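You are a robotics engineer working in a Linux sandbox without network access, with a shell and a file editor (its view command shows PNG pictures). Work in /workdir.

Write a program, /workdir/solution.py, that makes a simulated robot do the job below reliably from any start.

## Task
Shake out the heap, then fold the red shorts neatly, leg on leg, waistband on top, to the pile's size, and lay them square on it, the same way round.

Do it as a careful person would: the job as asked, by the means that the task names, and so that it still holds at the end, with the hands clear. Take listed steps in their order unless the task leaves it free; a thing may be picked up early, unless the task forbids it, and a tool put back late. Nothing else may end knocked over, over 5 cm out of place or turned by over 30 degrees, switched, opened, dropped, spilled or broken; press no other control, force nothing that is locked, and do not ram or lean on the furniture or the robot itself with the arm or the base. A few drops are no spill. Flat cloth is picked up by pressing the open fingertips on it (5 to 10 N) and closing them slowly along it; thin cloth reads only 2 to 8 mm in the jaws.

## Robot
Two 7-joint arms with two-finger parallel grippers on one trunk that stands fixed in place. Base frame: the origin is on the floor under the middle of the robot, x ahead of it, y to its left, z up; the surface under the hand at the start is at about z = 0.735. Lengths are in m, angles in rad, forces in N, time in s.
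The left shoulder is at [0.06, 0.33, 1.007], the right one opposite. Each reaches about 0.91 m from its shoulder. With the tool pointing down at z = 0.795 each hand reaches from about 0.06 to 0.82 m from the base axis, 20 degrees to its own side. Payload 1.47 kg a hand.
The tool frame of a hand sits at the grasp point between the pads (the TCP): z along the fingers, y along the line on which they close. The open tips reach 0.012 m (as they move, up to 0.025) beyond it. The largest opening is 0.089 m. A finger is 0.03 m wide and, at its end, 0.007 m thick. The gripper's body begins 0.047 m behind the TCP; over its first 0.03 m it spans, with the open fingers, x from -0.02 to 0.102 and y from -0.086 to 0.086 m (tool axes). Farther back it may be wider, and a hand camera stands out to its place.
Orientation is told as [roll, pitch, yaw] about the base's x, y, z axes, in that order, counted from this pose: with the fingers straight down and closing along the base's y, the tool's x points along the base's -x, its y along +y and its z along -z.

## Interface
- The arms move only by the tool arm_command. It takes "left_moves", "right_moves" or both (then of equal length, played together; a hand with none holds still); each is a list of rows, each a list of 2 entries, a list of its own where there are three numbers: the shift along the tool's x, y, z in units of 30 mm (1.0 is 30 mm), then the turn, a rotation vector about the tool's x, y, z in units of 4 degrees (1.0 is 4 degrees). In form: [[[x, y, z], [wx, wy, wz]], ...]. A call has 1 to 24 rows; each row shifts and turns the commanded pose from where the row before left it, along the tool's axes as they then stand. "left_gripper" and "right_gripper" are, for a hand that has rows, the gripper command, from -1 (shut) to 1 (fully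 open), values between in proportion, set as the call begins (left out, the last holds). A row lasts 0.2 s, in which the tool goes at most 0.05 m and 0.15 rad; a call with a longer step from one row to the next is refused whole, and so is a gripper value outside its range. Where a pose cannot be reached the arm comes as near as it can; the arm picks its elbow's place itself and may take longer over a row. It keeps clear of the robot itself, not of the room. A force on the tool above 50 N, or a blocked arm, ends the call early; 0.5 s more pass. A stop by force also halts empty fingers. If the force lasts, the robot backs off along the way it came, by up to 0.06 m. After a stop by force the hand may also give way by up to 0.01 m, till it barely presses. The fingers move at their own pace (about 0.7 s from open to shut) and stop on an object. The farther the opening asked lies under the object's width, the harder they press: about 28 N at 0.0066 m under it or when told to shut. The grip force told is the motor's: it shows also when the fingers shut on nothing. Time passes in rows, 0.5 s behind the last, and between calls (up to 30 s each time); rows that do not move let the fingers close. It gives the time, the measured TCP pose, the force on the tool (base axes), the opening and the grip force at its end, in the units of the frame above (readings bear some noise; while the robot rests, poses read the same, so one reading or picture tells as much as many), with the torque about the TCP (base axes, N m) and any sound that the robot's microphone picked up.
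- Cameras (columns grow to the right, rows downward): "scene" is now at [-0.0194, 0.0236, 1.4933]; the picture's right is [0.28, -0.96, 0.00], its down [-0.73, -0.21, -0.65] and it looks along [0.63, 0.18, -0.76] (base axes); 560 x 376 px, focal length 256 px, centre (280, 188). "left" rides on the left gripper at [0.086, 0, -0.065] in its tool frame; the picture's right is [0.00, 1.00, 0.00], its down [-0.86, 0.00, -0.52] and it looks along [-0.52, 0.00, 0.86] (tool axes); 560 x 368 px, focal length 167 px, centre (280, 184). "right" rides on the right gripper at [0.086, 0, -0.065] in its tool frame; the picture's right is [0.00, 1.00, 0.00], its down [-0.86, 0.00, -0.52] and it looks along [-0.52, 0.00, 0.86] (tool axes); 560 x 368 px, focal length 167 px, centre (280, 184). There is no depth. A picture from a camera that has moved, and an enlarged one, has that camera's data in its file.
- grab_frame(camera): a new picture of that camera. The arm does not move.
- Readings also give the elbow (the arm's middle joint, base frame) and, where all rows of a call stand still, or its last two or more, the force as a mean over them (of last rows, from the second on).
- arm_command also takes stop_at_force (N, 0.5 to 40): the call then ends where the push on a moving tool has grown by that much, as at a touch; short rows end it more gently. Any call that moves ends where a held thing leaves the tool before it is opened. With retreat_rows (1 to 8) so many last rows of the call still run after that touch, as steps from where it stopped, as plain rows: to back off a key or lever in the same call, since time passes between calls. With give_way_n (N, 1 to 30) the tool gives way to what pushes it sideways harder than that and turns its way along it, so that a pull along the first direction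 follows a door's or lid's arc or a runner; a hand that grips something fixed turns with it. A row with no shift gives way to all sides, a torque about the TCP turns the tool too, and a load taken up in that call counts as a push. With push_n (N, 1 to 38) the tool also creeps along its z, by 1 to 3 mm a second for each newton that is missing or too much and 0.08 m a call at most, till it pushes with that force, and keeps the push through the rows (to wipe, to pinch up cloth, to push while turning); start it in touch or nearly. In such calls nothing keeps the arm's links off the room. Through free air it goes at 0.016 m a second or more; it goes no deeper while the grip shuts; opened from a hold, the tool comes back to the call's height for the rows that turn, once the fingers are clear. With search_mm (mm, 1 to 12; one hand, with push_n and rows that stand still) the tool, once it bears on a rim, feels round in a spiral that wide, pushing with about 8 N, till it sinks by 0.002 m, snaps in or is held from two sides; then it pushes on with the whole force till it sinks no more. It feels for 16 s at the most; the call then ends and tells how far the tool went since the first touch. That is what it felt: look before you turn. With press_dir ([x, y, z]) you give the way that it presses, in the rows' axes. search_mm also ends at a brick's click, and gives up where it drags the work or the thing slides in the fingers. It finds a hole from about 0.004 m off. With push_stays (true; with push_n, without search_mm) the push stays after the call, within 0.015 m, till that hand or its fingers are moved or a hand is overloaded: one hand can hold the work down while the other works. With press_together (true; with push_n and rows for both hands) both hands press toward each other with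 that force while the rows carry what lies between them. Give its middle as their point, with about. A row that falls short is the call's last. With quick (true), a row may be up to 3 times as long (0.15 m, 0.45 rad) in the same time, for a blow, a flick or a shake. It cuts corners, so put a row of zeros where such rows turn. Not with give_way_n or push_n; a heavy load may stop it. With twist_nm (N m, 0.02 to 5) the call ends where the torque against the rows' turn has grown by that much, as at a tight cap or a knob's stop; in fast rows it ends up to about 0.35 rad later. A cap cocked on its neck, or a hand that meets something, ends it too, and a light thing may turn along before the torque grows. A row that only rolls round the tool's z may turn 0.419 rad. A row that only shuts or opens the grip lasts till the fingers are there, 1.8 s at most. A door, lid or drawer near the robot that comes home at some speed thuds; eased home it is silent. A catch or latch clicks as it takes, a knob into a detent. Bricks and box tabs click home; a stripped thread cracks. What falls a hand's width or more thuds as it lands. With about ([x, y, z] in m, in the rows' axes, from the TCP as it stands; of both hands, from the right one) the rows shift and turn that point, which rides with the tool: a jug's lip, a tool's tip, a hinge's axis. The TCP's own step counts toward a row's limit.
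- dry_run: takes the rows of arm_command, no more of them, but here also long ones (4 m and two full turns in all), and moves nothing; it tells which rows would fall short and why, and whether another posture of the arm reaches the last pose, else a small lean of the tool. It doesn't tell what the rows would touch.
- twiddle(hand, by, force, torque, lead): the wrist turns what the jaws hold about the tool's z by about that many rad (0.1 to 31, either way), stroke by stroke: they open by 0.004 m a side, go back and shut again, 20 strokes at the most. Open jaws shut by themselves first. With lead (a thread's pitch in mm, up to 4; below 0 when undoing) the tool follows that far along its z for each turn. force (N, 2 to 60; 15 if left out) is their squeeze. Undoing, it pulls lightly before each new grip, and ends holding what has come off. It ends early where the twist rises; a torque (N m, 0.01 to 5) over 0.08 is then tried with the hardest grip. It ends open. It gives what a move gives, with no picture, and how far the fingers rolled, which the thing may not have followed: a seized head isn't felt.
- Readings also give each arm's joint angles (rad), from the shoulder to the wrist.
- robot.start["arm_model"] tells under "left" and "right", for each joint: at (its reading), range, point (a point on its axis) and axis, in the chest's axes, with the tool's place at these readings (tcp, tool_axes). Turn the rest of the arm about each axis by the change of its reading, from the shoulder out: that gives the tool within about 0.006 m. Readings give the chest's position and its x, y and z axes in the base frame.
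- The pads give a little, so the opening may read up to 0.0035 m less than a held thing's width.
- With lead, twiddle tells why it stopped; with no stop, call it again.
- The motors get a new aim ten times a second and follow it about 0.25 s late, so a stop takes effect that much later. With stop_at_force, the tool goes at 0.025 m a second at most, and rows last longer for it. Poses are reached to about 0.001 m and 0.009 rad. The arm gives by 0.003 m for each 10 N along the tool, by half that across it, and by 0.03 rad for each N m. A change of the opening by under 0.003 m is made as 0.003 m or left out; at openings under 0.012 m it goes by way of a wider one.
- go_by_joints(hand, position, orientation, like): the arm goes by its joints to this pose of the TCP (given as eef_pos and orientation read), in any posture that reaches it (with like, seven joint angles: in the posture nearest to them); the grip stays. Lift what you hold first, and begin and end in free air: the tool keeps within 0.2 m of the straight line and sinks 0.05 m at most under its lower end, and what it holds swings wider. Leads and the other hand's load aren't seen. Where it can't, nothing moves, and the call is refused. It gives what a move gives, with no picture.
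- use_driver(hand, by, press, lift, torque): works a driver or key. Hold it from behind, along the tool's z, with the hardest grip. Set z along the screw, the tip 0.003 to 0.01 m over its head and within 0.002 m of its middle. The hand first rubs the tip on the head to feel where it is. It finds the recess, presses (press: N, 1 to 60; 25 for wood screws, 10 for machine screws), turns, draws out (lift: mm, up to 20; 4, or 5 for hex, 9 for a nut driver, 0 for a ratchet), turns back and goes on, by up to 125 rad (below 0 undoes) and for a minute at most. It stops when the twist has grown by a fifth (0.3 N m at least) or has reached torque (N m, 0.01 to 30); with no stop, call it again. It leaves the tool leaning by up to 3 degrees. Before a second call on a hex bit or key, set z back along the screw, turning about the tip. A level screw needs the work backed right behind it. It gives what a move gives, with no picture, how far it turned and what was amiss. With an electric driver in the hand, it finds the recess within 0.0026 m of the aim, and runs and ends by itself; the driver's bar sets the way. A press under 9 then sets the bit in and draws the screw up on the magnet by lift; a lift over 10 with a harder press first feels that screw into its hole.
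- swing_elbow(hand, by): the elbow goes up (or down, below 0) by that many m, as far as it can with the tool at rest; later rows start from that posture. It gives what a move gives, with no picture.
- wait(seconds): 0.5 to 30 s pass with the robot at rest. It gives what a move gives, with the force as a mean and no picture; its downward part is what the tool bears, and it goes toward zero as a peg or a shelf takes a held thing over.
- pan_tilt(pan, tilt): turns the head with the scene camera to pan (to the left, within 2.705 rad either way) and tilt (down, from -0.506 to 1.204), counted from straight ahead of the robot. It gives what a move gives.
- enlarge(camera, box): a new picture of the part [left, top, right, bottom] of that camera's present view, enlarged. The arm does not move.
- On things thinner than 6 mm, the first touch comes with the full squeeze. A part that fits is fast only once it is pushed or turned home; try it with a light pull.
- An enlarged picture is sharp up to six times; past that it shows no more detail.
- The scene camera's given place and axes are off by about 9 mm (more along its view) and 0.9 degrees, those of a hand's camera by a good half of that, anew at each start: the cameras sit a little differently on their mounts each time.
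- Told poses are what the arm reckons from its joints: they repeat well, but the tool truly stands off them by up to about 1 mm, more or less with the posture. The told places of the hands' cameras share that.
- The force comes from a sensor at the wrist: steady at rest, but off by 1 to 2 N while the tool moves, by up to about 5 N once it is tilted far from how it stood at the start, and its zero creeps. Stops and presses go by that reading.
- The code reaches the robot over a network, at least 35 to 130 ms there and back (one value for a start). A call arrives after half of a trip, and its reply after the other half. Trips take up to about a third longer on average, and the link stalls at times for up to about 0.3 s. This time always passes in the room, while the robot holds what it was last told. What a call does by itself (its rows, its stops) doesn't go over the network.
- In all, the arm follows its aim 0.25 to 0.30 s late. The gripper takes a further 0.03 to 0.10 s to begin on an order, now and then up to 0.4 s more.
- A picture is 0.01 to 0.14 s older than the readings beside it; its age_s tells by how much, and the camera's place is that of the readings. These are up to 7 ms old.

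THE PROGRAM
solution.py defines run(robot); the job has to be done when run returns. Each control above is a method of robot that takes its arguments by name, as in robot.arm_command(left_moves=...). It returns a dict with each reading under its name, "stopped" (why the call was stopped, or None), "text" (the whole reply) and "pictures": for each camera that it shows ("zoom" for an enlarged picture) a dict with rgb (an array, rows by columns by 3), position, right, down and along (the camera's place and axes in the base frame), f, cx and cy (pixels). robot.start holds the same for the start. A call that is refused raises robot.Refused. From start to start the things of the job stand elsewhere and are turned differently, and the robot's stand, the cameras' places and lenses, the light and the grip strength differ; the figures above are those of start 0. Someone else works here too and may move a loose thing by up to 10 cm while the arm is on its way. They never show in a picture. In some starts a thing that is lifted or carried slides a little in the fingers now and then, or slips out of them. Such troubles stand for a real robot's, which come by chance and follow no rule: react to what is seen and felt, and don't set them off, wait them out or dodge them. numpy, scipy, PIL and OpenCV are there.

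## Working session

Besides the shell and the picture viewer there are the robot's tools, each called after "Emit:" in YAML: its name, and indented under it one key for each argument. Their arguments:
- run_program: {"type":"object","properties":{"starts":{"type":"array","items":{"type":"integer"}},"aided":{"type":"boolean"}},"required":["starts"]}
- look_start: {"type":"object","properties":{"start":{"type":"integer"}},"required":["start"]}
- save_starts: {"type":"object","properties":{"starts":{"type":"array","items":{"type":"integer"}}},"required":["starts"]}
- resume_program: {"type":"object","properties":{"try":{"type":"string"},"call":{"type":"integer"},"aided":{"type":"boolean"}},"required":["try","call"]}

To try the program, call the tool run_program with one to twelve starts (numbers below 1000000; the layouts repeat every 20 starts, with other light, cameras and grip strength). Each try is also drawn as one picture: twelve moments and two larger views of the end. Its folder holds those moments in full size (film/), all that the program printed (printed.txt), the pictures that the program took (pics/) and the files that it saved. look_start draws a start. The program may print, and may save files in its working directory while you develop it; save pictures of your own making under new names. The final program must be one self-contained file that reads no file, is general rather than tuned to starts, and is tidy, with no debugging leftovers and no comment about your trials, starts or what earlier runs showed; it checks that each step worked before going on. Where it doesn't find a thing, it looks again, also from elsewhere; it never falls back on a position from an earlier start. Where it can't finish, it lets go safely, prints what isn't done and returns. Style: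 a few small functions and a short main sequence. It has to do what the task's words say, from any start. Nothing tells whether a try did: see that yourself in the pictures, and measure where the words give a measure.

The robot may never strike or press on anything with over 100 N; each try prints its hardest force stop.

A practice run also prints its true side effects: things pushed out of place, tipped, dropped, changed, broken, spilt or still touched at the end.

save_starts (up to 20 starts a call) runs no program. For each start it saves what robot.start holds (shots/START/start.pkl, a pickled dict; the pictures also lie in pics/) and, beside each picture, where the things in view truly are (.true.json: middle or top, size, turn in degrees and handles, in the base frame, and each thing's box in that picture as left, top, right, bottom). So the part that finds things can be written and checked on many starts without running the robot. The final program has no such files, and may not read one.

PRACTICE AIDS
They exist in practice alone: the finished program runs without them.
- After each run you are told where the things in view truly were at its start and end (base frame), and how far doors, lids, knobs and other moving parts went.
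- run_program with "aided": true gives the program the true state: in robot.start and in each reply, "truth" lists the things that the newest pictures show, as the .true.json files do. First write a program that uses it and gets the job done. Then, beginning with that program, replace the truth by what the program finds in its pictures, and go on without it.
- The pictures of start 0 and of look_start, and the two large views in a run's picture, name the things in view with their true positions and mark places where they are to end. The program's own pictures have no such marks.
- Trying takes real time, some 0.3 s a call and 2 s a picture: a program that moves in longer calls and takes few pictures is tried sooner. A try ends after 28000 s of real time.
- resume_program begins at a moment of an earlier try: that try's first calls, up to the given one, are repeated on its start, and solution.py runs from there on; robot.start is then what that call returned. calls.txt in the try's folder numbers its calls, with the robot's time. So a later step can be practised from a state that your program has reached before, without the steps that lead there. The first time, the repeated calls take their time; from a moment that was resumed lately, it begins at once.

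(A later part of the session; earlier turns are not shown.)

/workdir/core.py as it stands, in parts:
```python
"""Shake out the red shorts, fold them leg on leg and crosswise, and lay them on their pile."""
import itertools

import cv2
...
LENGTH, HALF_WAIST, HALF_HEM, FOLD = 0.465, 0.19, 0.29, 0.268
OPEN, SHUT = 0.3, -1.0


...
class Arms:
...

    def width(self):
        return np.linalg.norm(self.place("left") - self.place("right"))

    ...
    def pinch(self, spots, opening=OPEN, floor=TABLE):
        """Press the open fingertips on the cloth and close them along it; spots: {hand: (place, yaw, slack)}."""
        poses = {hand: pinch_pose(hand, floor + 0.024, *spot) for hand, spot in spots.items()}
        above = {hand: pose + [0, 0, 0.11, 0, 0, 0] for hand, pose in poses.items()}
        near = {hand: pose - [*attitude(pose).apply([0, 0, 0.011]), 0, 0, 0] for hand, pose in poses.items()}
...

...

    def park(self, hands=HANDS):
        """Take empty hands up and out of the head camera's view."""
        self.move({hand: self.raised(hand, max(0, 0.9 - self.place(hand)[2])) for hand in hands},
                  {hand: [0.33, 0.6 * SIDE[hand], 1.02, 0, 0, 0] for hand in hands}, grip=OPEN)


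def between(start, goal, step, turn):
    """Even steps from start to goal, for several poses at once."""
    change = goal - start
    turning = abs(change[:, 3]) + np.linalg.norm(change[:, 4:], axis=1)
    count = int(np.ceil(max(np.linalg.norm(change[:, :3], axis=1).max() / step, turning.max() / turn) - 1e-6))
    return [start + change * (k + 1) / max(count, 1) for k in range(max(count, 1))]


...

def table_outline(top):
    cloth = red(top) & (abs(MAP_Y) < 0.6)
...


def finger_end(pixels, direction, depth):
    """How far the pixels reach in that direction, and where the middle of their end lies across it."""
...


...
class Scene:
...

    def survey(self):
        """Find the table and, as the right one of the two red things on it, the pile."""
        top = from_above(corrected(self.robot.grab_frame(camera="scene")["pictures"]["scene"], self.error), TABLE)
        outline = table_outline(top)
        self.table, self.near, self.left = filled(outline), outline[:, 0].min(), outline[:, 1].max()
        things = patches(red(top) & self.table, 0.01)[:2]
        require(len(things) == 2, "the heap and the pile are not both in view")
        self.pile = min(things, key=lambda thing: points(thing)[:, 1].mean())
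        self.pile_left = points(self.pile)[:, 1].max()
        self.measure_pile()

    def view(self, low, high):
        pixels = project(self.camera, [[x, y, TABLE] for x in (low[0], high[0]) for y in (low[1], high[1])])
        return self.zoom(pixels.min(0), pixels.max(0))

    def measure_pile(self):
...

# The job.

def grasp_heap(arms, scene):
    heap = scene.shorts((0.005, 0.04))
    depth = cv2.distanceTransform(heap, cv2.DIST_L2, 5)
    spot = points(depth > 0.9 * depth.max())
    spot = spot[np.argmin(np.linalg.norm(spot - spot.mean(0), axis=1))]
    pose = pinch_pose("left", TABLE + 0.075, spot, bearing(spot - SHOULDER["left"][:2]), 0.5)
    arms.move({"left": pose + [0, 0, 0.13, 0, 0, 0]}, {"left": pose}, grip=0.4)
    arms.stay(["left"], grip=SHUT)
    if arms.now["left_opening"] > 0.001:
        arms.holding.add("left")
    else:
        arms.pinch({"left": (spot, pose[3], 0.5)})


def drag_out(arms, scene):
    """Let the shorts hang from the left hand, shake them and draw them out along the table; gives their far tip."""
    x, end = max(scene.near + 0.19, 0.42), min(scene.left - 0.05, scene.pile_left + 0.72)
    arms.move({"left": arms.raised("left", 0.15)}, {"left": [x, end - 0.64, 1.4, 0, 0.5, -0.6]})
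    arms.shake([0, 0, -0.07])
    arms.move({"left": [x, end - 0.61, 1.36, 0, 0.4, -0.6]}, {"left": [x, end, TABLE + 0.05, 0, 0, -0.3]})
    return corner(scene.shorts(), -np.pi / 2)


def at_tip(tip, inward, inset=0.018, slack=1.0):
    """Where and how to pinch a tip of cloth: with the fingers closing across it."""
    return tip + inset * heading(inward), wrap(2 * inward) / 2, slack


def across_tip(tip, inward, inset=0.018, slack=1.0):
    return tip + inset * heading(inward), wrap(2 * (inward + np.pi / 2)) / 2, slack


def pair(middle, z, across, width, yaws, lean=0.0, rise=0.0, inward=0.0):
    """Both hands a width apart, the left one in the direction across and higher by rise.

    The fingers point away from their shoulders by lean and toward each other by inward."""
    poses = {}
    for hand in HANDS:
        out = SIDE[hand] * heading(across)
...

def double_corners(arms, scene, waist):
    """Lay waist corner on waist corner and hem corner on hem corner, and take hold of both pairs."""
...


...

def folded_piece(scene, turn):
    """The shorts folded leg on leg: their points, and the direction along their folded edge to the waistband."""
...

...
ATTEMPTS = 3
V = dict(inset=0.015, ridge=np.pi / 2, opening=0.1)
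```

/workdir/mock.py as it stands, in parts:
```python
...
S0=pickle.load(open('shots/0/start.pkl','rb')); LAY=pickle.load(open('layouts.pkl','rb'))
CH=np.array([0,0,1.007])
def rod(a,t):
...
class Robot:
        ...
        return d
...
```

View /workdir/view/a.png

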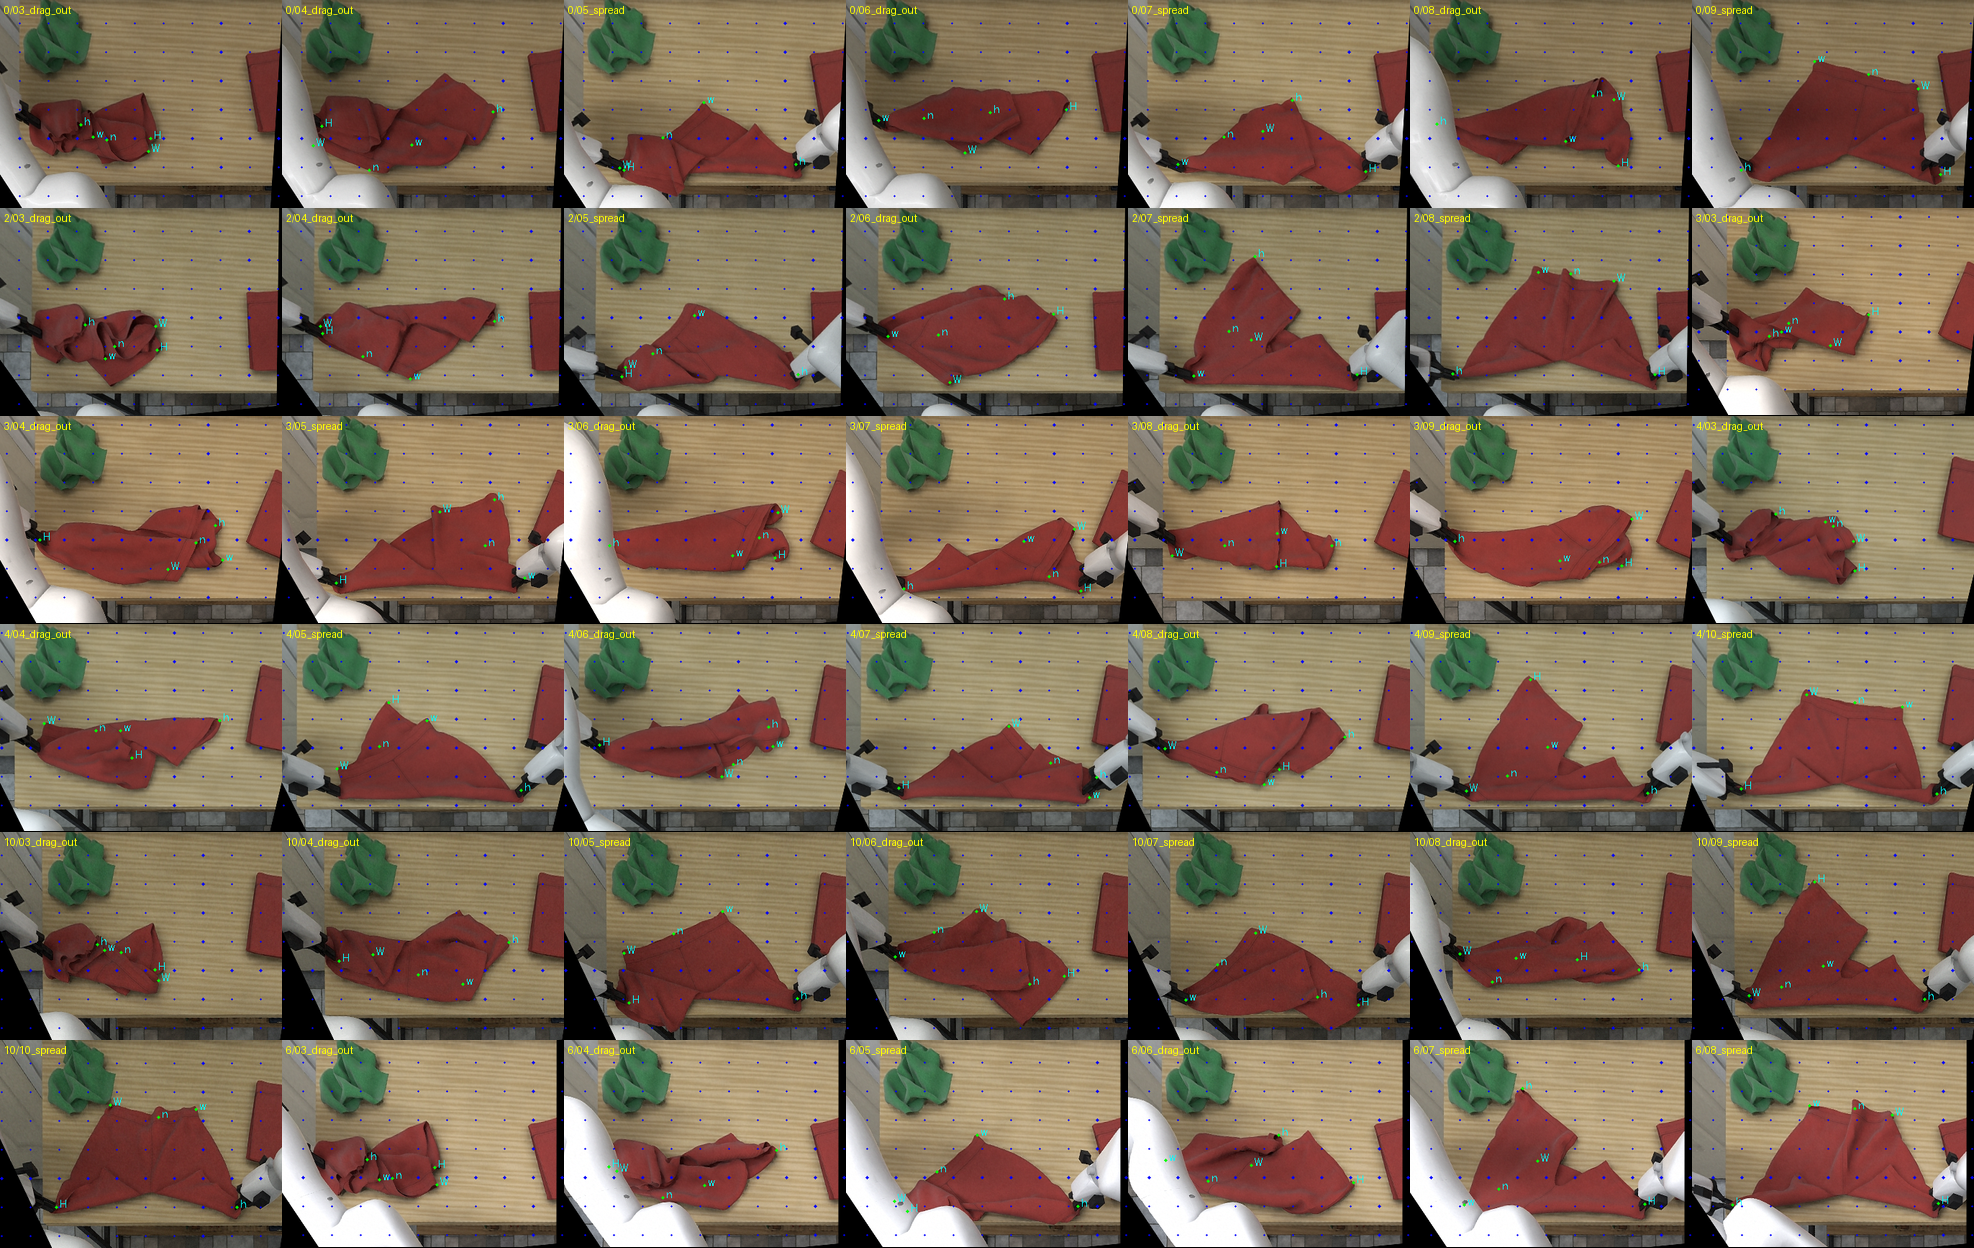

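```bash
cd /workdir && cp core.py core_007.py && python3 - <<'E'
s=open('core.py').read()
a=s.index('# The job.')
head=s[:a]

head=head.replace('''OPEN, SHUT = 0.3, -1.0
''','''OPEN, NARROW, SHUT = 0.15, -0.2, -1.0
UPRIGHT = [-0.6, -0.3, 0.0, 2.2, 0.0, 1.3, -0.7]
''')

head=head.replace('''        poses = {hand: pinch_pose(hand, floor + 0.024, *spot) for hand, spot in spots.items()}
''','''        self.park([hand for hand in spots if self.twist(hand) > 1.4])
        poses = {hand: pinch_pose(hand, floor + 0.024, *spot) for hand, spot in spots.items()}
''')
head=head.replace('''    def width(self):
''','''    def twist(self, hand):
        """How far the upper arm is rolled away from carrying the elbow upright."""
        return abs(self.now[hand + "_joint angles"][2])

    def width(self):
''')
old=head[head.index('    def park(self'):head.index('def between')]
head=head.replace(old,'''    def park(self, hands=HANDS):
        """Take empty hands up and out of the head camera's view, and untwist their arms."""
        if hands:
            self.move({hand: self.raised(hand, max(0, 0.9 - self.place(hand)[2])) for hand in hands},
                      {hand: [0.4, 0.63 * SIDE[hand], 1.02, 0, 0, 0] for hand in hands}, grip=OPEN)
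        for hand in hands:
            if self.twist(hand) > 0.9:
                with contextlib.suppress(self.robot.Refused):
                    self.now = self.robot.go_by_joints(hand=hand, position=self.now[hand + "_eef_pos"],
                                                       orientation=self.now[hand + "_orientation"], like=UPRIGHT)


''')
head=head.replace('import itertools\n','import contextlib\nimport itertools\n')

old=head[head.index('def table_outline'):head.index('def finger_end')]
head=head.replace(old,'''def around(spot, radius):
    return (np.hypot(MAP_X - spot[0], MAP_Y - spot[1]) < radius).astype(np.uint8)


def table_top(top):
    """The mask of the table as far as it is bare or under red cloth."""
    cloth = red(top) & (abs(MAP_Y) < 0.6)
    ring = cv2.dilate(cloth, disc(0.06)) > cv2.dilate(cloth, disc(0.025))
    smooth = cv2.GaussianBlur(top, (0, 0), 1.5) + 1
    colour = np.dstack([smooth[..., 1:] / smooth[..., :1], np.log(smooth[..., 0])])
    wood = (abs(colour - np.median(colour[ring], 0)) < [0.06, 0.11, 0.4]).all(-1).astype(np.uint8)
    tops = patches(cv2.morphologyEx(wood, cv2.MORPH_OPEN, disc(0.015)) | cloth, 0.1)
    require(tops, "the table is not in view")
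    return cv2.morphologyEx(tops[0], cv2.MORPH_CLOSE, disc(0.035))


''')
old=head[head.index('    def survey'):head.index('    def view')]
head=head.replace(old,'''    def survey(self):
        """Find the table, the pile as the right one of the two red things on it, and the free lane beside it."""
        top = from_above(corrected(self.robot.grab_frame(camera="scene")["pictures"]["scene"], self.error), TABLE)
        free = table_top(top)
        outline = cv2.convexHull(points(free).astype(np.float32))[:, 0]
        self.table, self.near, self.left = filled(outline), outline[:, 0].min(), outline[:, 1].max()
        things = patches(red(top) & self.table, 0.01)[:2]
        require(len(things) == 2, "the heap and the pile are not both in view")
        self.pile = min(things, key=lambda thing: points(thing)[:, 1].mean())
        self.pile_left = points(self.pile)[:, 1].max()
        taken = (free == 0) & (abs(MAP_X - self.near - 0.44) < 0.08) & (MAP_Y > self.pile_left + 0.35)
        self.lane = (self.pile_left + MAP_Y[taken].min()) / 2
        self.measure_pile()

''')

job='''# The job.

def grasp_heap(arms, scene):
    heap = scene.shorts((0.005, 0.04))
    depth = cv2.distanceTransform(heap, cv2.DIST_L2, 5)
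    spot = points(depth > 0.9 * depth.max())
    spot = spot[np.argmin(np.linalg.norm(spot - spot.mean(0), axis=1))]
    pose = pinch_pose("left", TABLE + 0.075, spot, bearing(spot - SHOULDER["left"][:2]), 0.5)
    arms.move({"left": pose + [0, 0, 0.13, 0, 0, 0]}, {"left": pose}, grip=0.4)
    arms.stay(["left"], grip=SHUT)
    if arms.now["left_opening"] > 0.001:
        arms.holding.add("left")
    else:
        arms.pinch({"left": (spot, pose[3], 0.5)})


def drag_out(arms, scene):
    """Let the shorts hang from the left hand, shake them and draw them out along the table; gives their far tip."""
    x, end = max(scene.near + 0.19, 0.42), min(scene.left - 0.05, scene.pile_left + 0.72)
    arms.move({"left": arms.raised("left", 0.15)}, {"left": [x, end - 0.64, 1.4, 0, 0.5, -0.6]})
    arms.shake([0, 0, -0.07])
    arms.move({"left": [x, end - 0.61, 1.36, 0, 0.4, -0.6]}, {"left": [x, end, TABLE + 0.05, 0, 0, -0.3]})
    return corner(scene.shorts(), -np.pi / 2)


def pair(middle, z, across, width, yaws, lean=0.0, rise=0.0, inward=0.0):
    """Both hands a width apart, the left one in the direction across and higher by rise.

    The fingers point away from their shoulders by lean and toward each other by inward."""
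    poses = {}
    for hand in HANDS:
        out = SIDE[hand] * heading(across)
        spot = middle + width / 2 * out
        tilt = lean * heading(bearing(spot - SHOULDER[hand][:2])) - inward * out
        poses[hand] = np.array([*spot, z + SIDE[hand] * rise / 2, yaws[hand], *tilt])
    return poses


def in_line(arms, across):
    """The yaws that keep the pads in the plane of the cloth once the hands stand in the direction across."""
    line = wrap(bearing(arms.place("left") - arms.place("right")), across)
    return {hand: across + np.pi * np.round((arms.pose(hand)[3] - line) / np.pi) for hand in HANDS}


def shake_taut(arms, middle, z, across, yaws, **stance):
    """Lift the shorts by both hands, draw the held edge taut and shake them; gives the hands' level distance."""
    width = np.sqrt(max(arms.width() ** 2 - stance.get("rise", 0) ** 2, 0.03)) - 0.015
    arms.move({hand: arms.raised(hand, 0.1) for hand in HANDS}, pair(middle, z, across, width, yaws, **stance))
    arms.move({hand: arms.pose(hand) + [*(0.16 * SIDE[hand] * heading(across)), 0, 0, 0, 0] for hand in HANDS},
              stop_at_force=4)
    require(arms.now["stopped"], "the cloth does not come taut")
    width = np.linalg.norm((arms.place("left") - arms.place("right"))[:2]) - 0.015
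    arms.move(pair(middle, z, across, width, yaws, **stance))
    arms.shake([0, 0, -0.07])
    return width


def spread(arms, scene):
    """Shake the shorts between both hands and lay them out toward the robot; gives their mask."""
    yaws = {hand: arms.pose(hand)[3] for hand in HANDS}
    end = np.array([scene.near + 0.05, scene.lane + 0.02])
    width = shake_taut(arms, end + [0.24, -0.02], TABLE + 0.53, np.pi / 2, yaws, lean=0.9, inward=0.5)
    if width < 0.4:
        end = np.array([max(scene.near + 0.06, 0.31), scene.lane])
    elif width < 0.53:
        return None
    arms.move(pair(end + [0.42, -0.03], TABLE + 0.47, np.pi / 2, width, yaws, 1.0, inward=0.5),
              pair(end, TABLE + (0.04 if width < 0.4 else 0.055), np.pi / 2, width, yaws, 0.0, inward=0.5))
    return scene.shorts()


def reachable(hand, spot):
    return np.linalg.norm(spot - SHOULDER[hand][:2]) < 0.83


def find_crotch(arms, cloth):
    """The head of the gap between the legs, if the shorts lie open with their waistband between the hands."""
    waist = (arms.place("left") + arms.place("right"))[:2] / 2
    gap = points(around(waist + [0.29, 0], 0.08) > cloth)
    if arms.width() > 0.4 or cloth.sum() * CELL ** 2 < 0.14 or len(gap) < 100:
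        return None
    crotch = gap[gap[:, 0] < gap[:, 0].min() + 0.008].mean(0)
    return crotch if abs(crotch - waist - [0.255, 0]).max() < 0.035 else None


def pinch_waistband(arms, cloth):
    """Change over to the two far corners, if they can be those of the waistband."""
    tips = {hand: corner(cloth, 0.45 * SIDE[hand])[0] for hand in HANDS}
    band = tips["left"] - tips["right"]
    if min(tips[hand][0] - arms.place(hand)[0] for hand in HANDS) < 0.22 or not 0.22 < np.linalg.norm(band) < 0.42:
        return False
    arms.let_go(HANDS)
    across, inset = bearing(band), V["inset"]
    arms.pinch({hand: (tips[hand] + inset * heading(across + np.pi / 2) - SIDE[hand] * 0.018 * heading(across),
                       across - np.pi * (hand == "left"), 0.8) for hand in HANDS}, V["corner"])
    return True


def shake_out(arms, scene):
    """Regrasp trailing tips until the shorts lie open, held by the waistband; gives the place of the crotch."""
    grasp_heap(arms, scene)
    for lay in range(14):
        if "right" not in arms.holding:
            tip, inward = drag_out(arms, scene)
            hand = "right" if lay and np.linalg.norm(tip - arms.place("left")[:2]) > 0.56 else "left"
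        else:
            cloth = spread(arms, scene)
            if cloth is None:
                arms.let_go(["right"])
                arms.park(["right"])
                continue
            crotch = find_crotch(arms, cloth)
            if crotch is not None:
                return crotch
            if arms.width() > 0.5 and pinch_waistband(arms, cloth):
                continue
            tip, inward = corner(cloth, 0)
            hand = min(HANDS, key=lambda hand: abs(arms.place(hand)[1] - tip[1]))
            deep = tip[0] - arms.place(hand)[0] > 0.32
            if not deep or not reachable(hand, tip) or arms.width() < 0.5:
                arms.let_go(HANDS)
                arms.park(["right"])
                if deep and hand == "right":
                    tip, inward = corner(scene.shorts(), -2.0)
                hand = "left"
        if hand in arms.holding:
            arms.let_go([hand])
        arms.pinch({hand: (tip + V["tip"] * heading(inward), wrap(2 * inward + np.pi) / 2, 1.57)}, V["corner"])
    raise Setback("the shorts stay tangled")


def hang_and_lay(arms, start, end, across, rise, drop):
    """Let the shorts hang from both hands over start, shake them, and draw them down along the table to end."""
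    yaws, width = in_line(arms, across), np.sqrt(arms.width() ** 2 - rise ** 2) - 0.004
    arms.move({hand: arms.raised(hand, 0.1) for hand in HANDS},
              pair(start, TABLE + drop + 0.07, across, width, yaws, 0.6, rise, 0.3))
    arms.shake([0, 0, -0.06])
    arms.move(pair(start, TABLE + drop, across, width, yaws, 0.6, rise, 0.3),
              pair(end, TABLE + 0.035 + abs(rise) / 2, across, width, yaws, 0.2, rise, 0.3), step=0.035)


def fold_leg_on_leg(arms, scene, crotch):
    """Lift the shorts by their centre seam, so that the two halves fall together."""
    waist = (arms.place("left") + arms.place("right"))[:2] / 2
    seam = bearing(crotch - waist)
    arms.let_go(["left"])
    arms.pinch({"left": (crotch - 0.024 * heading(seam), seam, 0.15)})
    arms.let_go(["right"])
    arms.move({"left": arms.raised("left", 0.012) + [0, 0.01, 0, 0, 0, -0.5], "right": arms.raised("right", 0.08)})
    arms.pinch({"right": (waist + 0.025 * heading(seam), seam, 0.15, 0.2)})
    end = np.array([max(scene.near + 0.08, 0.35), scene.lane])
    hang_and_lay(arms, end + [0.33, 0], end, np.pi / 2, 0.055, 0.34)


def take_waist_corners(arms, scene):
    """Move the right hand on to both ends of the waistband and lay the legs out from there; gives their direction."""
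    expected = arms.place("right")[:2] + [0.185, 0]
    arms.let_go(["right"], NARROW)
    arms.park(["right"])
    tip, _ = corner(scene.shorts() & around(expected, 0.12), -0.9)
    require(np.linalg.norm(tip - expected) < 0.07, "the halves do not lie together")
    arms.pinch({"right": (tip + [-V["inset2"], 0.022], 1.5, 0.4)})
    ahead, left = heading(-0.4), heading(np.pi / 2 - 0.4)
    hem = np.array([max(scene.near + 0.07, 0.33), scene.lane + 0.02])
    hang_and_lay(arms, hem + 0.08 * left, hem + 0.08 * left + 0.3 * ahead, np.pi / 2 - 0.4, -0.155, 0.37)
    return hem


def take_hem_corners(arms, scene, expected):
    """Move the left hand on to the outer corners of both hems."""
    arms.let_go(["left"], NARROW)
    arms.park(["left"])
    tip, _ = corner(scene.shorts() & around(expected, 0.2), np.pi - 0.1)
    require(np.linalg.norm(tip - expected) < 0.12, "the legs do not lie together")
    seam = bearing(arms.place("right")[:2] - tip)
    arms.pinch({"left": (tip + 0.026 * heading(seam) + V["inset2"] * heading(seam + np.pi / 2), seam, 0.4)})


def lay_doubled(arms, scene):
    """Shake the shorts out by both side seams at once and lay them down leg on leg, the waistband on the right."""
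    flare = HALF_HEM - HALF_WAIST
    for turn in np.arange(-1.1, -1.6, -0.05):
        ahead, left = heading(turn), heading(turn + np.pi / 2)
        hem = np.array([scene.near + 0.05, scene.pile_left + 0.05 - (flare * left + LENGTH * ahead)[1]])
        if np.linalg.norm(hem + (HALF_HEM + 0.03) * left + LENGTH * ahead - SHOULDER["right"][:2]) < 0.86:
            break
    across, middle = turn + np.pi, hem + LENGTH / 2 * ahead
    yaws = in_line(arms, across)
    width = shake_taut(arms, middle + 0.18 * left, TABLE + 0.37, across, yaws, rise=flare, lean=0.6)
    slant, seam = np.arctan2(flare, width), np.hypot(width, flare)
    arms.move(pair(middle + (HALF_HEM + 0.04) * left, TABLE + 0.28, across, width, yaws, 0.8, flare),
              pair(middle + (HALF_HEM + 0.02) * left, TABLE + 0.24, across, width, yaws, 0.8, flare),
              pair(middle + 0.1 * left, TABLE + 0.06, across + 0.85 * slant, seam, yaws, 0.45, 0.02),
              pair(middle + flare / 2 * left, TABLE + 0.035, across + slant, seam, yaws, 0.45), step=0.035)
    arms.let_go(HANDS, NARROW)
    arms.park()
    return turn


'''
tail=s[s.index('def folded_piece'):]
old=tail[tail.index('            double_corners(arms'):tail.index('            return\n        except')]
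tail=tail.replace(old,'''            fold_leg_on_leg(arms, scene, shake_out(arms, scene))
            take_hem_corners(arms, scene, take_waist_corners(arms, scene))
            fold_onto_pile(arms, scene, lay_doubled(arms, scene))
''')
tail=tail.replace('V = dict(inset=0.015, ridge=np.pi / 2, opening=0.1)','V = dict(inset=0.02, corner=-0.15, tip=0.014, inset2=0.022)')
open('core.py','w').write(head+job+tail)

m=open('mock.py').read()
old=m[m.index("        if f=='spread':"):m.index("        if f=='folded_piece'")]
m=m.replace(old,'''        if f=='spread':
            c=(l+r)/2
            P=[l,r+[0.41,0.17],r] if n==1 else [l,l+[0.41,-0.17],r] if n==2 else [l,l+[0.33,-0.15],c+[0.32,0],r+[0.33,0.14],r] if n==3 else [l+[-.02,.02],l+[0.45,0.05],c+[0.44,0.05],c+[0.255,0.01],c+[0.255,-0.01],c+[0.44,-0.05],r+[0.45,-0.05],r-0.02]
            s.r.taut=0.66 if n<3 else 0.39; s.l,s.rr=l,r
        if f=='shake_out': P=[s.l,s.rr+[0.41,0.17],s.rr]
        if f=='take_waist_corners':
            e=inspect.stack(0)[1].frame.f_locals['expected']; P=[e,e+[0.01,0.15],l+[0.34,0],l,e+[-0.19,-0.04]]
        if f=='take_hem_corners':
            e=inspect.stack(0)[1].frame.f_locals['expected']+[0.02,0]; P=[e,r,r+[0.1,0.22],e+[0.13,0.19]]; s.r.taut=0.47
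''')
m=m.replace("s.n={}\n","s.n={}; s.lane=s.pile_left+GAP[robot.st]/2\n")
m=m.replace("CH=np.array","GAP=[.56,.46,.53,.56,.56,.56,.5,.53,.56,.6,.49,.52,.51,.52,.58,.52,.49,.55,.56,.5]\nCH=np.array")
m=m.replace("    def arm_command(s,**k):","    def go_by_joints(s,hand,position,orientation,like):\n        a=s.a[hand]; x,Q,_,_=a.fk(a.q); a.q=np.array(like); a.ik(x,Q); return s.read(None)\n    def arm_command(s,**k):")
open('mock.py','w').write(m)
E
python3 mock.py 6 2>&1 | cut -c1-330 | tail -62
```

```text
6     131.4 shake_out/spread {'err': 0.0, 'arm': 0.424, 'body': 0.201, 'low': 0.058, 'wall': 0.155, 'dq': 0.177} l[0.38, 0.62, 0.79, -1.03, -0.0, -0.5] q[-0.9, 0.4, -0.0, 2.0, 0.3, 1.1, -2.1] r[0.38, -0.05, 0.79, -0.0, -0.0, 0.5] q[0.6, 0.1, 0.1, 2.5, 1.2, 0.4, -0.5]
6     132.2 shake_out/pinch_waistband/let_go/stay {'err': 0.0, 'arm': 0.424, 'body': 0.201, 'low': 0.058, 'wall': 0.495, 'dq': 0.014} l[0.38, 0.62, 0.79, -1.03, -0.0, -0.5] q[-0.9, 0.4, 0.0, 2.0, 0.3, 1.1, -2.1] r[0.38, -0.05, 0.79, -0.0, -0.0, 0.5] q[0.6, 0.1, 0.0, 2.5, 1.2, 0.4, -0.5]
6     136.4 shake_out/pinch_waistband/pinch {'err': 0.0, 'arm': 0.18, 'body': 0.194, 'low': 0.056, 'wall': 0.221, 'dq': 0.247} l[0.69, 0.45, 0.77, -1.57, 0.0, 0.0] q[-0.2, 0.8, 0.0, 1.4, -0.0, 0.9, -1.8] r[0.69, 0.1, 0.77, 1.49, 0.04, 0.5] q[0.5, 1.1, 0.1, 1.0, 0.4, 0.8, -1.3]
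6     138.2 shake_out/pinch_waistband/pinch/stay {'err': 0.0, 'arm': 0.185, 'body': 0.45, 'low': 0.056, 'wall': 0.221, 'dq': 0.002} l[0.69, 0.45, 0.77, -1.57, 0.0, 0.0] q[-0.2, 0.8, 0.0, 1.4, -0.0, 0.9, -1.8] r[0.69, 0.1, 0.77, 1.49, 0.04, 0.5] q[0.5, 1.1, 0.1, 1.0, 0.5, 0.8, -1.3]
6     139.0 shake_out/pinch_waistband/pinch/stay {'err': 0.0, 'arm': 0.185, 'body': 0.45, 'low': 0.056, 'wall': 0.221, 'dq': 0.0} l[0.69, 0.45, 0.77, -1.57, 0.0, 0.0] q[-0.2, 0.8, 0.0, 1.4, -0.0, 0.9, -1.8] r[0.69, 0.1, 0.77, 1.49, 0.04, 0.5] q[0.5, 1.1, 0.1, 1.0, 0.5, 0.8, -1.3]
6     139.8 shake_out/pinch_waistband/pinch/stay {'err': 0.0, 'arm': 0.185, 'body': 0.45, 'low': 0.056, 'wall': 0.221, 'dq': 0.0} l[0.69, 0.45, 0.77, -1.57, 0.0, 0.0] q[-0.2, 0.8, 0.0, 1.4, -0.0, 0.9, -1.8] r[0.69, 0.1, 0.77, 1.49, 0.04, 0.5] q[0.5, 1.1, 0.1, 1.0, 0.5, 0.8, -1.3]
6     142.8 shake_out/spread/shake_taut {'err': 0.0, 'arm': 0.185, 'body': 0.369, 'low': 0.09, 'wall': 0.221, 'dq': 0.208} l[0.62, 0.43, 1.27, -1.57, 0.89, -0.34] q[-0.3, -0.2, -0.0, 1.7, 0.7, 0.9, -2.2] r[0.62, 0.1, 1.27, 1.49, 0.72, 1.05] q[0.5, 0.2, 0.1, 1.6, 1.1, 0.3, -1.7]
6     143.6 shake_out/spread/shake_taut {'err': 0.0, 'arm': 0.326, 'body': 0.374, 'low': 0.499, 'wall': 0.33, 'dq': 0.091} l[0.62, 0.47, 1.27, -1.57, 0.89, -0.34] q[-0.4, -0.1, -0.1, 1.7, 0.8, 1.0, -2.3] r[0.62, 0.06, 1.27, 1.49, 0.72, 1.05] q[0.5, 0.1, 0.1, 1.6, 1.2, 0.4, -1.8]
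6     144.4 shake_out/spread/shake_taut {'err': 0.0, 'arm': 0.304, 'body': 0.369, 'low': 0.499, 'wall': 0.332, 'dq': 0.066} l[0.62, 0.46, 1.27, -1.57, 0.87, -0.29] q[-0.4, -0.1, -0.0, 1.7, 0.7, 0.9, -2.2] r[0.62, 0.06, 1.27, 1.49, 0.74, 1.02] q[0.5, 0.1, 0.1, 1.6, 1.1, 0.4, -1.7]
6     146.6 shake_out/spread/shake_taut/shake {'err': 0.0, 'arm': 0.304, 'body': 0.366, 'low': 0.429, 'wall': 0.332, 'dq': 0.339} l[0.62, 0.46, 1.27, -1.57, 0.87, -0.29] q[-0.4, -0.1, -0.0, 1.7, 0.7, 0.9, -2.2] r[0.62, 0.06, 1.27, 1.49, 0.74, 1.02] q[0.6, 0.1, 0.0, 1.6, 1.1, 0.4, -1.7]
6     151.2 shake_out/spread {'err': 0.0, 'arm': 0.277, 'body': 0.236, 'low': 0.061, 'wall': 0.145, 'dq': 0.179} l[0.39, 0.46, 0.78, -1.57, -0.0, -0.5] q[-0.6, 0.2, -0.0, 2.4, 0.5, 0.9, -2.6] r[0.39, 0.06, 0.78, 1.49, -0.0, 0.5] q[0.7, 0.4, 0.1, 2.3, 1.2, 0.3, -1.7]
6     152.0 fold_leg_on_leg/let_go/stay {'err': 0.0, 'arm': 0.277, 'body': 0.236, 'low': 0.061, 'wall': 0.52, 'dq': 0.014} l[0.39, 0.46, 0.78, -1.57, -0.0, -0.5] q[-0.6, 0.2, 0.0, 2.4, 0.5, 0.9, -2.6]
6     157.2 fold_leg_on_leg/pinch {'err': 0.0, 'arm': 0.194, 'body': 0.238, 'low': 0.061, 'wall': 0.247, 'dq': 0.148} l[0.63, 0.26, 0.77, 0.0, 0.0, -0.0] q[0.1, 0.6, -0.0, 1.8, 0.0, 0.7, 0.1]
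6     159.0 fold_leg_on_leg/pinch/stay {'err': 0.0, 'arm': 0.196, 'body': 0.258, 'low': 0.061, 'wall': 0.247, 'dq': 0.001} l[0.63, 0.26, 0.77, 0.0, 0.0, -0.0] q[0.1, 0.6, -0.0, 1.8, 0.0, 0.7, 0.1]
6     159.8 fold_leg_on_leg/pinch/stay {'err': 0.0, 'arm': 0.196, 'body': 0.258, 'low': 0.061, 'wall': 0.247, 'dq': 0.0} l[0.63, 0.26, 0.77, 0.0, 0.0, -0.0] q[0.1, 0.6, -0.0, 1.8, 0.0, 0.7, 0.1]
6     160.6 fold_leg_on_leg/pinch/stay {'err': 0.0, 'arm': 0.196, 'body': 0.258, 'low': 0.061, 'wall': 0.247, 'dq': 0.0} l[0.63, 0.26, 0.77, 0.0, 0.0, -0.0] q[0.1, 0.6, -0.0, 1.8, 0.0, 0.7, 0.1]
6     161.4 fold_leg_on_leg/let_go/stay {'err': 0.0, 'arm': 0.196, 'body': 0.258, 'low': 0.061, 'wall': 0.247, 'dq': 0.009} r[0.39, 0.06, 0.78, 1.49, -0.0, 0.5] q[0.7, 0.4, 0.1, 2.3, 1.2, 0.3, -1.7]
6     163.0 fold_leg_on_leg {'err': 0.0, 'arm': 0.199, 'body': 0.257, 'low': 0.05, 'wall': 0.247, 'dq': 0.12} l[0.63, 0.27, 0.78, 0.0, -0.0, -0.5] q[-0.2, 0.6, 0.2, 1.8, 0.6, 0.9, -0.5] r[0.39, 0.06, 0.86, 1.49, -0.0, 0.5] q[0.8, 0.2, 0.0, 2.3, 0.9, 0.4, -1.4]
6 BAD 167.8 fold_leg_on_leg/pinch {'err': 0.0, 'arm': 0.004, 'body': 0.192, 'low': 0.05, 'wall': 0.247, 'dq': 0.186} r[0.41, 0.26, 0.77, 0.0, 0.2, 0.0] q[1.1, 0.9, -0.0, 1.2, -0.2, 0.9, 1.2]
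6     169.6 fold_leg_on_leg/pinch/stay {'err': 0.0, 'arm': 0.051, 'body': 0.192, 'low': 0.05, 'wall': 0.247, 'dq': 0.003} r[0.41, 0.26, 0.77, 0.0, 0.2, 0.0] q[1.1, 0.9, -0.0, 1.2, -0.2, 0.9, 1.2]
6     170.4 fold_leg_on_leg/pinch/stay {'err': 0.0, 'arm': 0.051, 'body': 0.192, 'low': 0.05, 'wall': 0.247, 'dq': 0.0} r[0.41, 0.26, 0.77, 0.0, 0.2, 0.0] q[1.1, 0.9, -0.0, 1.2, -0.2, 0.9, 1.2]
6     171.2 fold_leg_on_leg/pinch/stay {'err': 0.0, 'arm': 0.051, 'body': 0.192, 'low': 0.05, 'wall': 0.247, 'dq': 0.0} r[0.41, 0.26, 0.77, 0.0, 0.2, 0.0] q[1.1, 0.9, -0.0, 1.2, -0.2, 0.9, 1.2]
6 BAD 176.6 fold_leg_on_leg/hang_and_lay {'err': 0.0, 'arm': 0.021, 'body': 0.194, 'low': 0.084, 'wall': 0.218, 'dq': 0.141} l[0.73, 0.36, 1.14, 1.41, 0.54, -0.29] q[-0.2, 0.3, 0.0, 1.4, 0.4, 1.0, 1.1] r[0.71, 0.17, 1.09, 1.41, 0.58, 0.71] q[0.5, 0.7, 0.1, 1.1, 0.3, 0.5, -1.0]
6     178.0 fold_leg_on_leg/hang_and_lay {'err': 0.0, 'arm': 0.127, 'body': 0.465, 'low': 0.35, 'wall': 0.21, 'dq': 0.087} l[0.74, 0.37, 1.17, 1.57, 0.6, -0.27] q[-0.2, 0.3, 0.0, 1.3, 0.4, 1.0, 1.3] r[0.74, 0.16, 1.12, 1.57, 0.76, 0.77] q[0.5, 0.7, 0.2, 1.1, 0.3, 0.3, -1.3]
6     180.2 fold_leg_on_leg/hang_and_lay/shake {'err': 0.0, 'arm': 0.144, 'body': 0.444, 'low': 0.296, 'wall': 0.21, 'dq': 0.194} l[0.74, 0.37, 1.17, 1.57, 0.6, -0.27] q[-0.2, 0.3, 0.0, 1.3, 0.4, 1.0, 1.3] r[0.74, 0.16, 1.12, 1.57, 0.76, 0.77] q[0.6, 0.7, 0.1, 1.1, 0.4, 0.3, -1.3]
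6     184.2 fold_leg_on_leg/hang_and_lay {'err': 0.0, 'arm': 0.119, 'body': 0.144, 'low': 0.054, 'wall': 0.208, 'dq': 0.137} l[0.41, 0.37, 0.83, 1.57, 0.2, -0.28] q[-0.2, -0.2, -0.0, 2.7, 0.6, 0.5, 0.8] r[0.41, 0.16, 0.77, 1.57, 0.12, 0.46] q[0.8, 0.6, 0.2, 2.0, 0.6, 0.1, -1.2]
6     185.0 take_waist_corners/let_go/stay {'err': 0.0, 'arm': 0.119, 'body': 0.144, 'low': 0.054, 'wall': 0.507, 'dq': 0.004} r[0.41, 0.16, 0.77, 1.57, 0.12, 0.46] q[0.7, 0.6, 0.2, 2.1, 0.6, 0.1, -1.2]
6     189.8 take_waist_corners/park {'err': 0.0, 'arm': 0.116, 'body': 0.144, 'low': 0.097, 'wall': 0.475, 'dq': 0.112} r[0.4, -0.63, 1.02, -0.0, -0.0, -0.0] q[-0.6, -0.1, -0.1, 2.0, -0.0, 1.2, -0.7]
6     195.2 take_waist_corners/pinch {'err': 0.0, 'arm': 0.136, 'body': 0.144, 'low': 0.064, 'wall': 0.34, 'dq': 0.218} r[0.57, 0.18, 0.77, 1.5, 0.01, 0.15] q[0.7, 1.1, 0.0, 1.0, 0.1, 1.0, -0.8]
6     197.0 take_waist_corners/pinch/stay {'err': 0.0, 'arm': 0.14, 'body': 0.144, 'low': 0.064, 'wall': 0.34, 'dq': 0.002} r[0.57, 0.18, 0.77, 1.5, 0.01, 0.15] q[0.8, 1.1, 0.0, 1.0, 0.1, 1.0, -0.8]
6     197.8 take_waist_corners/pinch/stay {'err': 0.0, 'arm': 0.14, 'body': 0.144, 'low': 0.064, 'wall': 0.34, 'dq': 0.0} r[0.57, 0.18, 0.77, 1.5, 0.01, 0.15] q[0.8, 1.1, 0.0, 1.0, 0.1, 1.0, -0.8]
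6     198.6 take_waist_corners/pinch/stay {'err': 0.0, 'arm': 0.14, 'body': 0.144, 'low': 0.064, 'wall': 0.34, 'dq': 0.0} r[0.57, 0.18, 0.77, 1.5, 0.01, 0.15] q[0.8, 1.1, 0.0, 1.0, 0.1, 1.0, -0.8]
6     201.8 take_waist_corners/hang_and_lay {'err': 0.0, 'arm': 0.106, 'body': 0.15, 'low': 0.098, 'wall': 0.34, 'dq': 0.238} l[0.47, 0.45, 1.1, 1.17, 0.46, -0.11] q[-0.3, -0.5, -0.1, 2.3, 0.3, 1.0, 0.7] r[0.39, 0.27, 1.25, 1.17, 0.41, 0.8] q[1.1, 0.2, 0.0, 1.5, 0.1, 0.6, -0.1]
6     204.0 take_waist_corners/hang_and_lay/shake {'err': 0.0, 'arm': 0.106, 'body': 0.224, 'low': 0.308, 'wall': 0.475, 'dq': 0.195} l[0.47, 0.45, 1.1, 1.17, 0.46, -0.11] q[-0.4, -0.5, -0.0, 2.3, 0.3, 1.0, 0.7] r[0.39, 0.27, 1.25, 1.17, 0.41, 0.8] q[1.1, 0.2, 0.0, 1.5, 0.1, 0.6, -0.1]
6     207.4 take_waist_corners/hang_and_lay {'err': 0.0, 'arm': 0.105, 'body': 0.224, 'low': 0.055, 'wall': 0.174, 'dq': 0.2} l[0.74, 0.33, 0.77, 1.17, 0.08, -0.28] q[-0.1, 0.9, 0.1, 1.2, 0.3, 0.9, 0.9] r[0.67, 0.15, 0.93, 1.17, 0.27, 0.4] q[0.6, 0.8, 0.0, 1.1, 0.2, 0.8, -0.7]
6     208.2 take_hem_corners/let_go/stay {'err': 0.0, 'arm': 0.113, 'body': 0.466, 'low': 0.055, 'wall': 0.174, 'dq': 0.001} l[0.74, 0.33, 0.77, 1.17, 0.08, -0.28] q[-0.1, 0.9, 0.1, 1.2, 0.3, 0.9, 0.9]
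6     212.0 take_hem_corners/park {'err': 0.0, 'arm': 0.106, 'body': 0.34, 'low': 0.099, 'wall': 0.174, 'dq': 0.154} l[0.4, 0.63, 1.02, 0.0, -0.0, 0.0] q[-0.7, -0.1, -0.1, 2.0, -0.0, 1.2, -0.7]
6     215.2 take_hem_corners/pinch {'err': 0.0, 'arm': 0.092, 'body': 0.206, 'low': 0.065, 'wall': 0.259, 'dq': 0.107} l[0.46, 0.29, 0.77, -0.49, 0.0, 0.0] q[0.1, 0.2, 0.0, 2.5, -0.0, 0.5, -0.4]
6     217.0 take_hem_corners/pinch/stay {'err': 0.0, 'arm': 0.141, 'body': 0.206, 'low': 0.065, 'wall': 0.259, 'dq': 0.009} l[0.46, 0.29, 0.77, -0.49, 0.0, 0.0] q[0.1, 0.2, 0.0, 2.5, -0.0, 0.5, -0.4]
6     217.8 take_hem_corners/pinch/stay {'err': 0.0, 'arm': 0.141, 'body': 0.206, 'low': 0.065, 'wall': 0.259, 'dq': 0.001} l[0.46, 0.29, 0.77, -0.49, 0.0, 0.0] q[0.1, 0.2, 0.0, 2.5, -0.0, 0.5, -0.4]
6     218.6 take_hem_corners/pinch/stay {'err': 0.0, 'arm': 0.141, 'body': 0.206, 'low': 0.065, 'wall': 0.259, 'dq': 0.0} l[0.46, 0.29, 0.77, -0.49, 0.0, 0.0] q[0.1, 0.2, 0.0, 2.5, -0.0, 0.5, -0.4]
6     222.4 lay_doubled/shake_taut {'err': 0.0, 'arm': 0.068, 'body': 0.21, 'low': 0.098, 'wall': 0.261, 'dq': 0.108} l[0.58, 0.44, 1.15, -1.35, 0.59, 0.12] q[-0.1, -0.3, -0.1, 2.0, -0.0, 0.8, -1.5] r[0.64, 0.18, 1.05, 1.79, 0.45, 0.4] q[0.7, 0.6, 0.0, 1.2, -0.0, 0.8, -1.1]
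6     223.4 lay_doubled/shake_taut {'err': 0.0, 'arm': 0.174, 'body': 0.34, 'low': 0.32, 'wall': 0.288, 'dq': 0.133} l[0.56, 0.52, 1.15, -1.35, 0.59, 0.12] q[-0.3, -0.2, -0.1, 2.0, 0.1, 0.8, -1.8] r[0.65, 0.1, 1.06, 1.79, 0.45, 0.4] q[0.6, 0.5, 0.0, 1.4, 0.1, 0.7, -1.2]
6     224.2 lay_doubled/shake_taut {'err': 0.0, 'arm': 0.227, 'body': 0.342, 'low': 0.319, 'wall': 0.292, 'dq': 0.113} l[0.56, 0.51, 1.15, -1.35, 0.56, 0.2] q[-0.3, -0.2, -0.0, 2.0, -0.0, 0.8, -1.7] r[0.65, 0.11, 1.05, 1.79, 0.48, 0.36] q[0.6, 0.5, -0.0, 1.4, 0.0, 0.7, -1.2]
6     226.4 lay_doubled/shake_taut/shake {'err': 0.0, 'arm': 0.227, 'body': 0.297, 'low': 0.249, 'wall': 0.292, 'dq': 0.201} l[0.56, 0.51, 1.15, -1.35, 0.56, 0.2] q[-0.3, -0.2, -0.0, 2.0, -0.0, 0.8, -1.7] r[0.65, 0.11, 1.05, 1.79, 0.48, 0.36] q[0.6, 0.5, -0.0, 1.4, 0.0, 0.7, -1.2]
6     231.8 lay_doubled {'err': 0.0, 'arm': 0.222, 'body': 0.121, 'low': 0.051, 'wall': 0.157, 'dq': 0.198} l[0.41, 0.48, 0.79, -1.35, 0.11, 0.02] q[-0.4, 0.0, 0.0, 2.7, 0.1, 0.3, -1.8] r[0.59, 0.09, 0.78, 1.79, 0.35, 0.28] q[0.7, 0.7, 0.0, 1.7, 0.0, 0.2, -1.1]
6     232.6 lay_doubled {'err': 0.0, 'arm': 0.226, 'body': 0.166, 'low': 0.043, 'wall': 0.36, 'dq': 0.098} l[0.39, 0.47, 0.77, -1.35, -0.01, -0.0] q[-0.4, 0.1, -0.0, 2.7, -0.0, 0.4, -1.8] r[0.57, 0.09, 0.77, 1.79, 0.35, 0.29] q[0.7, 0.7, -0.0, 1.8, 0.0, 0.2, -1.1]
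6     233.4 lay_doubled/let_go/stay {'err': 0.0, 'arm': 0.226, 'body': 0.166, 'low': 0.043, 'wall': 0.36, 'dq': 0.001} l[0.39, 0.47, 0.77, -1.35, -0.01, -0.0] q[-0.4, 0.1, -0.0, 2.7, -0.0, 0.4, -1.8] r[0.57, 0.09, 0.77, 1.79, 0.35, 0.29] q[0.7, 0.7, -0.0, 1.8, 0.0, 0.2, -1.1]
6     238.4 lay_doubled/park {'err': 0.0, 'arm': 0.226, 'body': 0.172, 'low': 0.087, 'wall': 0.36, 'dq': 0.157} l[0.4, 0.63, 1.02, 0.0, -0.0, 0.0] q[-0.7, -0.1, -0.0, 2.0, -0.0, 1.2, -0.7] r[0.4, -0.63, 1.02, -0.0, -0.0, -0.0] q[-0.6, -0.1, -0.1, 2.0, -0.0, 1.2, -0.7]
6     243.8 fold_onto_pile/pinch {'err': 0.0, 'arm': 0.049, 'body': 0.168, 'low': 0.164, 'wall': 0.241, 'dq': 0.182} l[0.67, 0.38, 0.88, -2.61, -0.09, -0.04] q[-0.1, 0.6, 0.0, 1.4, 0.0, 1.2, -2.7] r[0.45, 0.28, 0.88, 0.21, 0.56, 0.13] q[1.1, 0.7, -0.1, 1.4, -0.6, 0.7, 1.3]
6 BAD 245.2 fold_onto_pile/pinch {'err': 0.0, 'arm': 0.02, 'body': 0.136, 'low': 0.057, 'wall': 0.227, 'dq': 0.222} l[0.68, 0.37, 0.77, -2.72, -0.09, -0.04] q[-0.1, 0.8, 0.0, 1.4, 0.0, 1.0, -2.8] r[0.44, 0.31, 0.77, 0.22, 0.59, 0.13] q[1.2, 1.0, -0.1, 1.2, -0.6, 0.6, 1.4]
6     247.0 fold_onto_pile/pinch/stay {'err': 0.0, 'arm': 0.062, 'body': 0.136, 'low': 0.057, 'wall': 0.227, 'dq': 0.003} l[0.68, 0.37, 0.77, -2.72, -0.09, -0.04] q[-0.1, 0.8, 0.0, 1.4, 0.0, 1.0, -2.8] r[0.44, 0.31, 0.77, 0.22, 0.59, 0.13] q[1.2, 1.0, -0.1, 1.2, -0.6, 0.6, 1.4]
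6     247.8 fold_onto_pile/pinch/stay {'err': 0.0, 'arm': 0.062, 'body': 0.136, 'low': 0.057, 'wall': 0.227, 'dq': 0.0} l[0.68, 0.37, 0.77, -2.72, -0.09, -0.04] q[-0.1, 0.8, 0.0, 1.4, 0.0, 1.0, -2.8] r[0.44, 0.31, 0.77, 0.22, 0.59, 0.13] q[1.2, 1.0, -0.1, 1.2, -0.6, 0.6, 1.4]
6     248.6 fold_onto_pile/pinch/stay {'err': 0.0, 'arm': 0.062, 'body': 0.136, 'low': 0.057, 'wall': 0.227, 'dq': 0.0} l[0.68, 0.37, 0.77, -2.72, -0.09, -0.04] q[-0.1, 0.8, 0.0, 1.4, 0.0, 1.0, -2.8] r[0.44, 0.31, 0.77, 0.22, 0.59, 0.13] q[1.2, 1.0, -0.1, 1.2, -0.6, 0.6, 1.4]
6     254.0 fold_onto_pile {'err': 0.0, 'arm': 0.054, 'body': 0.147, 'low': 0.083, 'wall': 0.227, 'dq': 0.182} l[0.65, 0.14, 1.06, -1.34, 0.52, -0.36] q[0.2, 0.1, 0.1, 1.9, 0.4, 0.5, -1.3] r[0.66, -0.09, 1.06, 1.6, 0.57, 0.35] q[0.4, 0.1, -0.0, 1.9, 0.3, 0.5, -1.4]
6     255.6 fold_onto_pile {'err': 0.0, 'arm': 0.082, 'body': 0.363, 'low': 0.317, 'wall': 0.218, 'dq': 0.126} l[0.67, -0.01, 1.07, -1.09, 0.64, -0.43] q[0.5, 0.3, 0.0, 1.8, 0.2, 0.3, -0.7] r[0.74, -0.24, 1.07, 1.85, 0.67, 0.19] q[0.1, 0.3, -0.0, 1.7, 0.2, 0.5, -1.9]
6     257.0 fold_onto_pile/stay {'err': 0.0, 'arm': 0.096, 'body': 0.393, 'low': 0.323, 'wall': 0.218, 'dq': 0.009} l[0.67, -0.01, 1.07, -1.09, 0.64, -0.43] q[0.5, 0.3, 0.0, 1.8, 0.2, 0.3, -0.7] r[0.74, -0.24, 1.07, 1.85, 0.67, 0.19] q[0.1, 0.3, 0.0, 1.7, 0.2, 0.5, -1.9]
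6     261.0 fold_onto_pile {'err': 0.0, 'arm': 0.086, 'body': 0.184, 'low': 0.079, 'wall': 0.218, 'dq': 0.266} l[0.43, -0.07, 0.81, -1.09, 0.33, -0.43] q[0.7, 0.4, 0.2, 2.4, 0.3, -0.1, -0.5] r[0.5, -0.31, 0.81, 1.85, 0.42, 0.12] q[0.1, 0.1, 0.1, 2.6, 1.1, 0.0, -2.8]
6     261.8 fold_onto_pile/let_go/stay {'err': 0.0, 'arm': 0.087, 'body': 0.184, 'low': 0.079, 'wall': 0.443, 'dq': 0.039} l[0.43, -0.07, 0.81, -1.09, 0.33, -0.43] q[0.7, 0.4, 0.2, 2.4, 0.2, -0.1, -0.5] r[0.5, -0.31, 0.81, 1.85, 0.42, 0.12] q[0.1, 0.1, 0.1, 2.6, 1.1, 0.0, -2.8]
6     262.8 fold_onto_pile {'err': 0.0, 'arm': 0.074, 'body': 0.157, 'low': 0.109, 'wall': 0.457, 'dq': 0.627} l[0.39, -0.09, 0.86, -1.09, 0.21, -0.33] q[0.9, 0.2, -0.0, 2.3, 0.2, 0.2, -0.3] r[0.46, -0.32, 0.86, 1.85, 0.27, 0.1] q[-0.0, -0.2, 0.0, 2.7, 0.3, 0.4, -2.1]
6     267.2 fold_onto_pile/park {'err': 0.0, 'arm': 0.074, 'body': 0.17, 'low': 0.181, 'wall': 0.471, 'dq': 0.156} l[0.4, 0.63, 1.02, 0.0, -0.0, 0.0] q[-0.6, -0.1, -0.1, 2.0, -0.0, 1.2, -0.7] r[0.4, -0.63, 1.02, -0.0, -0.0, -0.0] q[-0.7, -0.1, -0.0, 2.0, -0.0, 1.2, -0.7]
6 done 267
```

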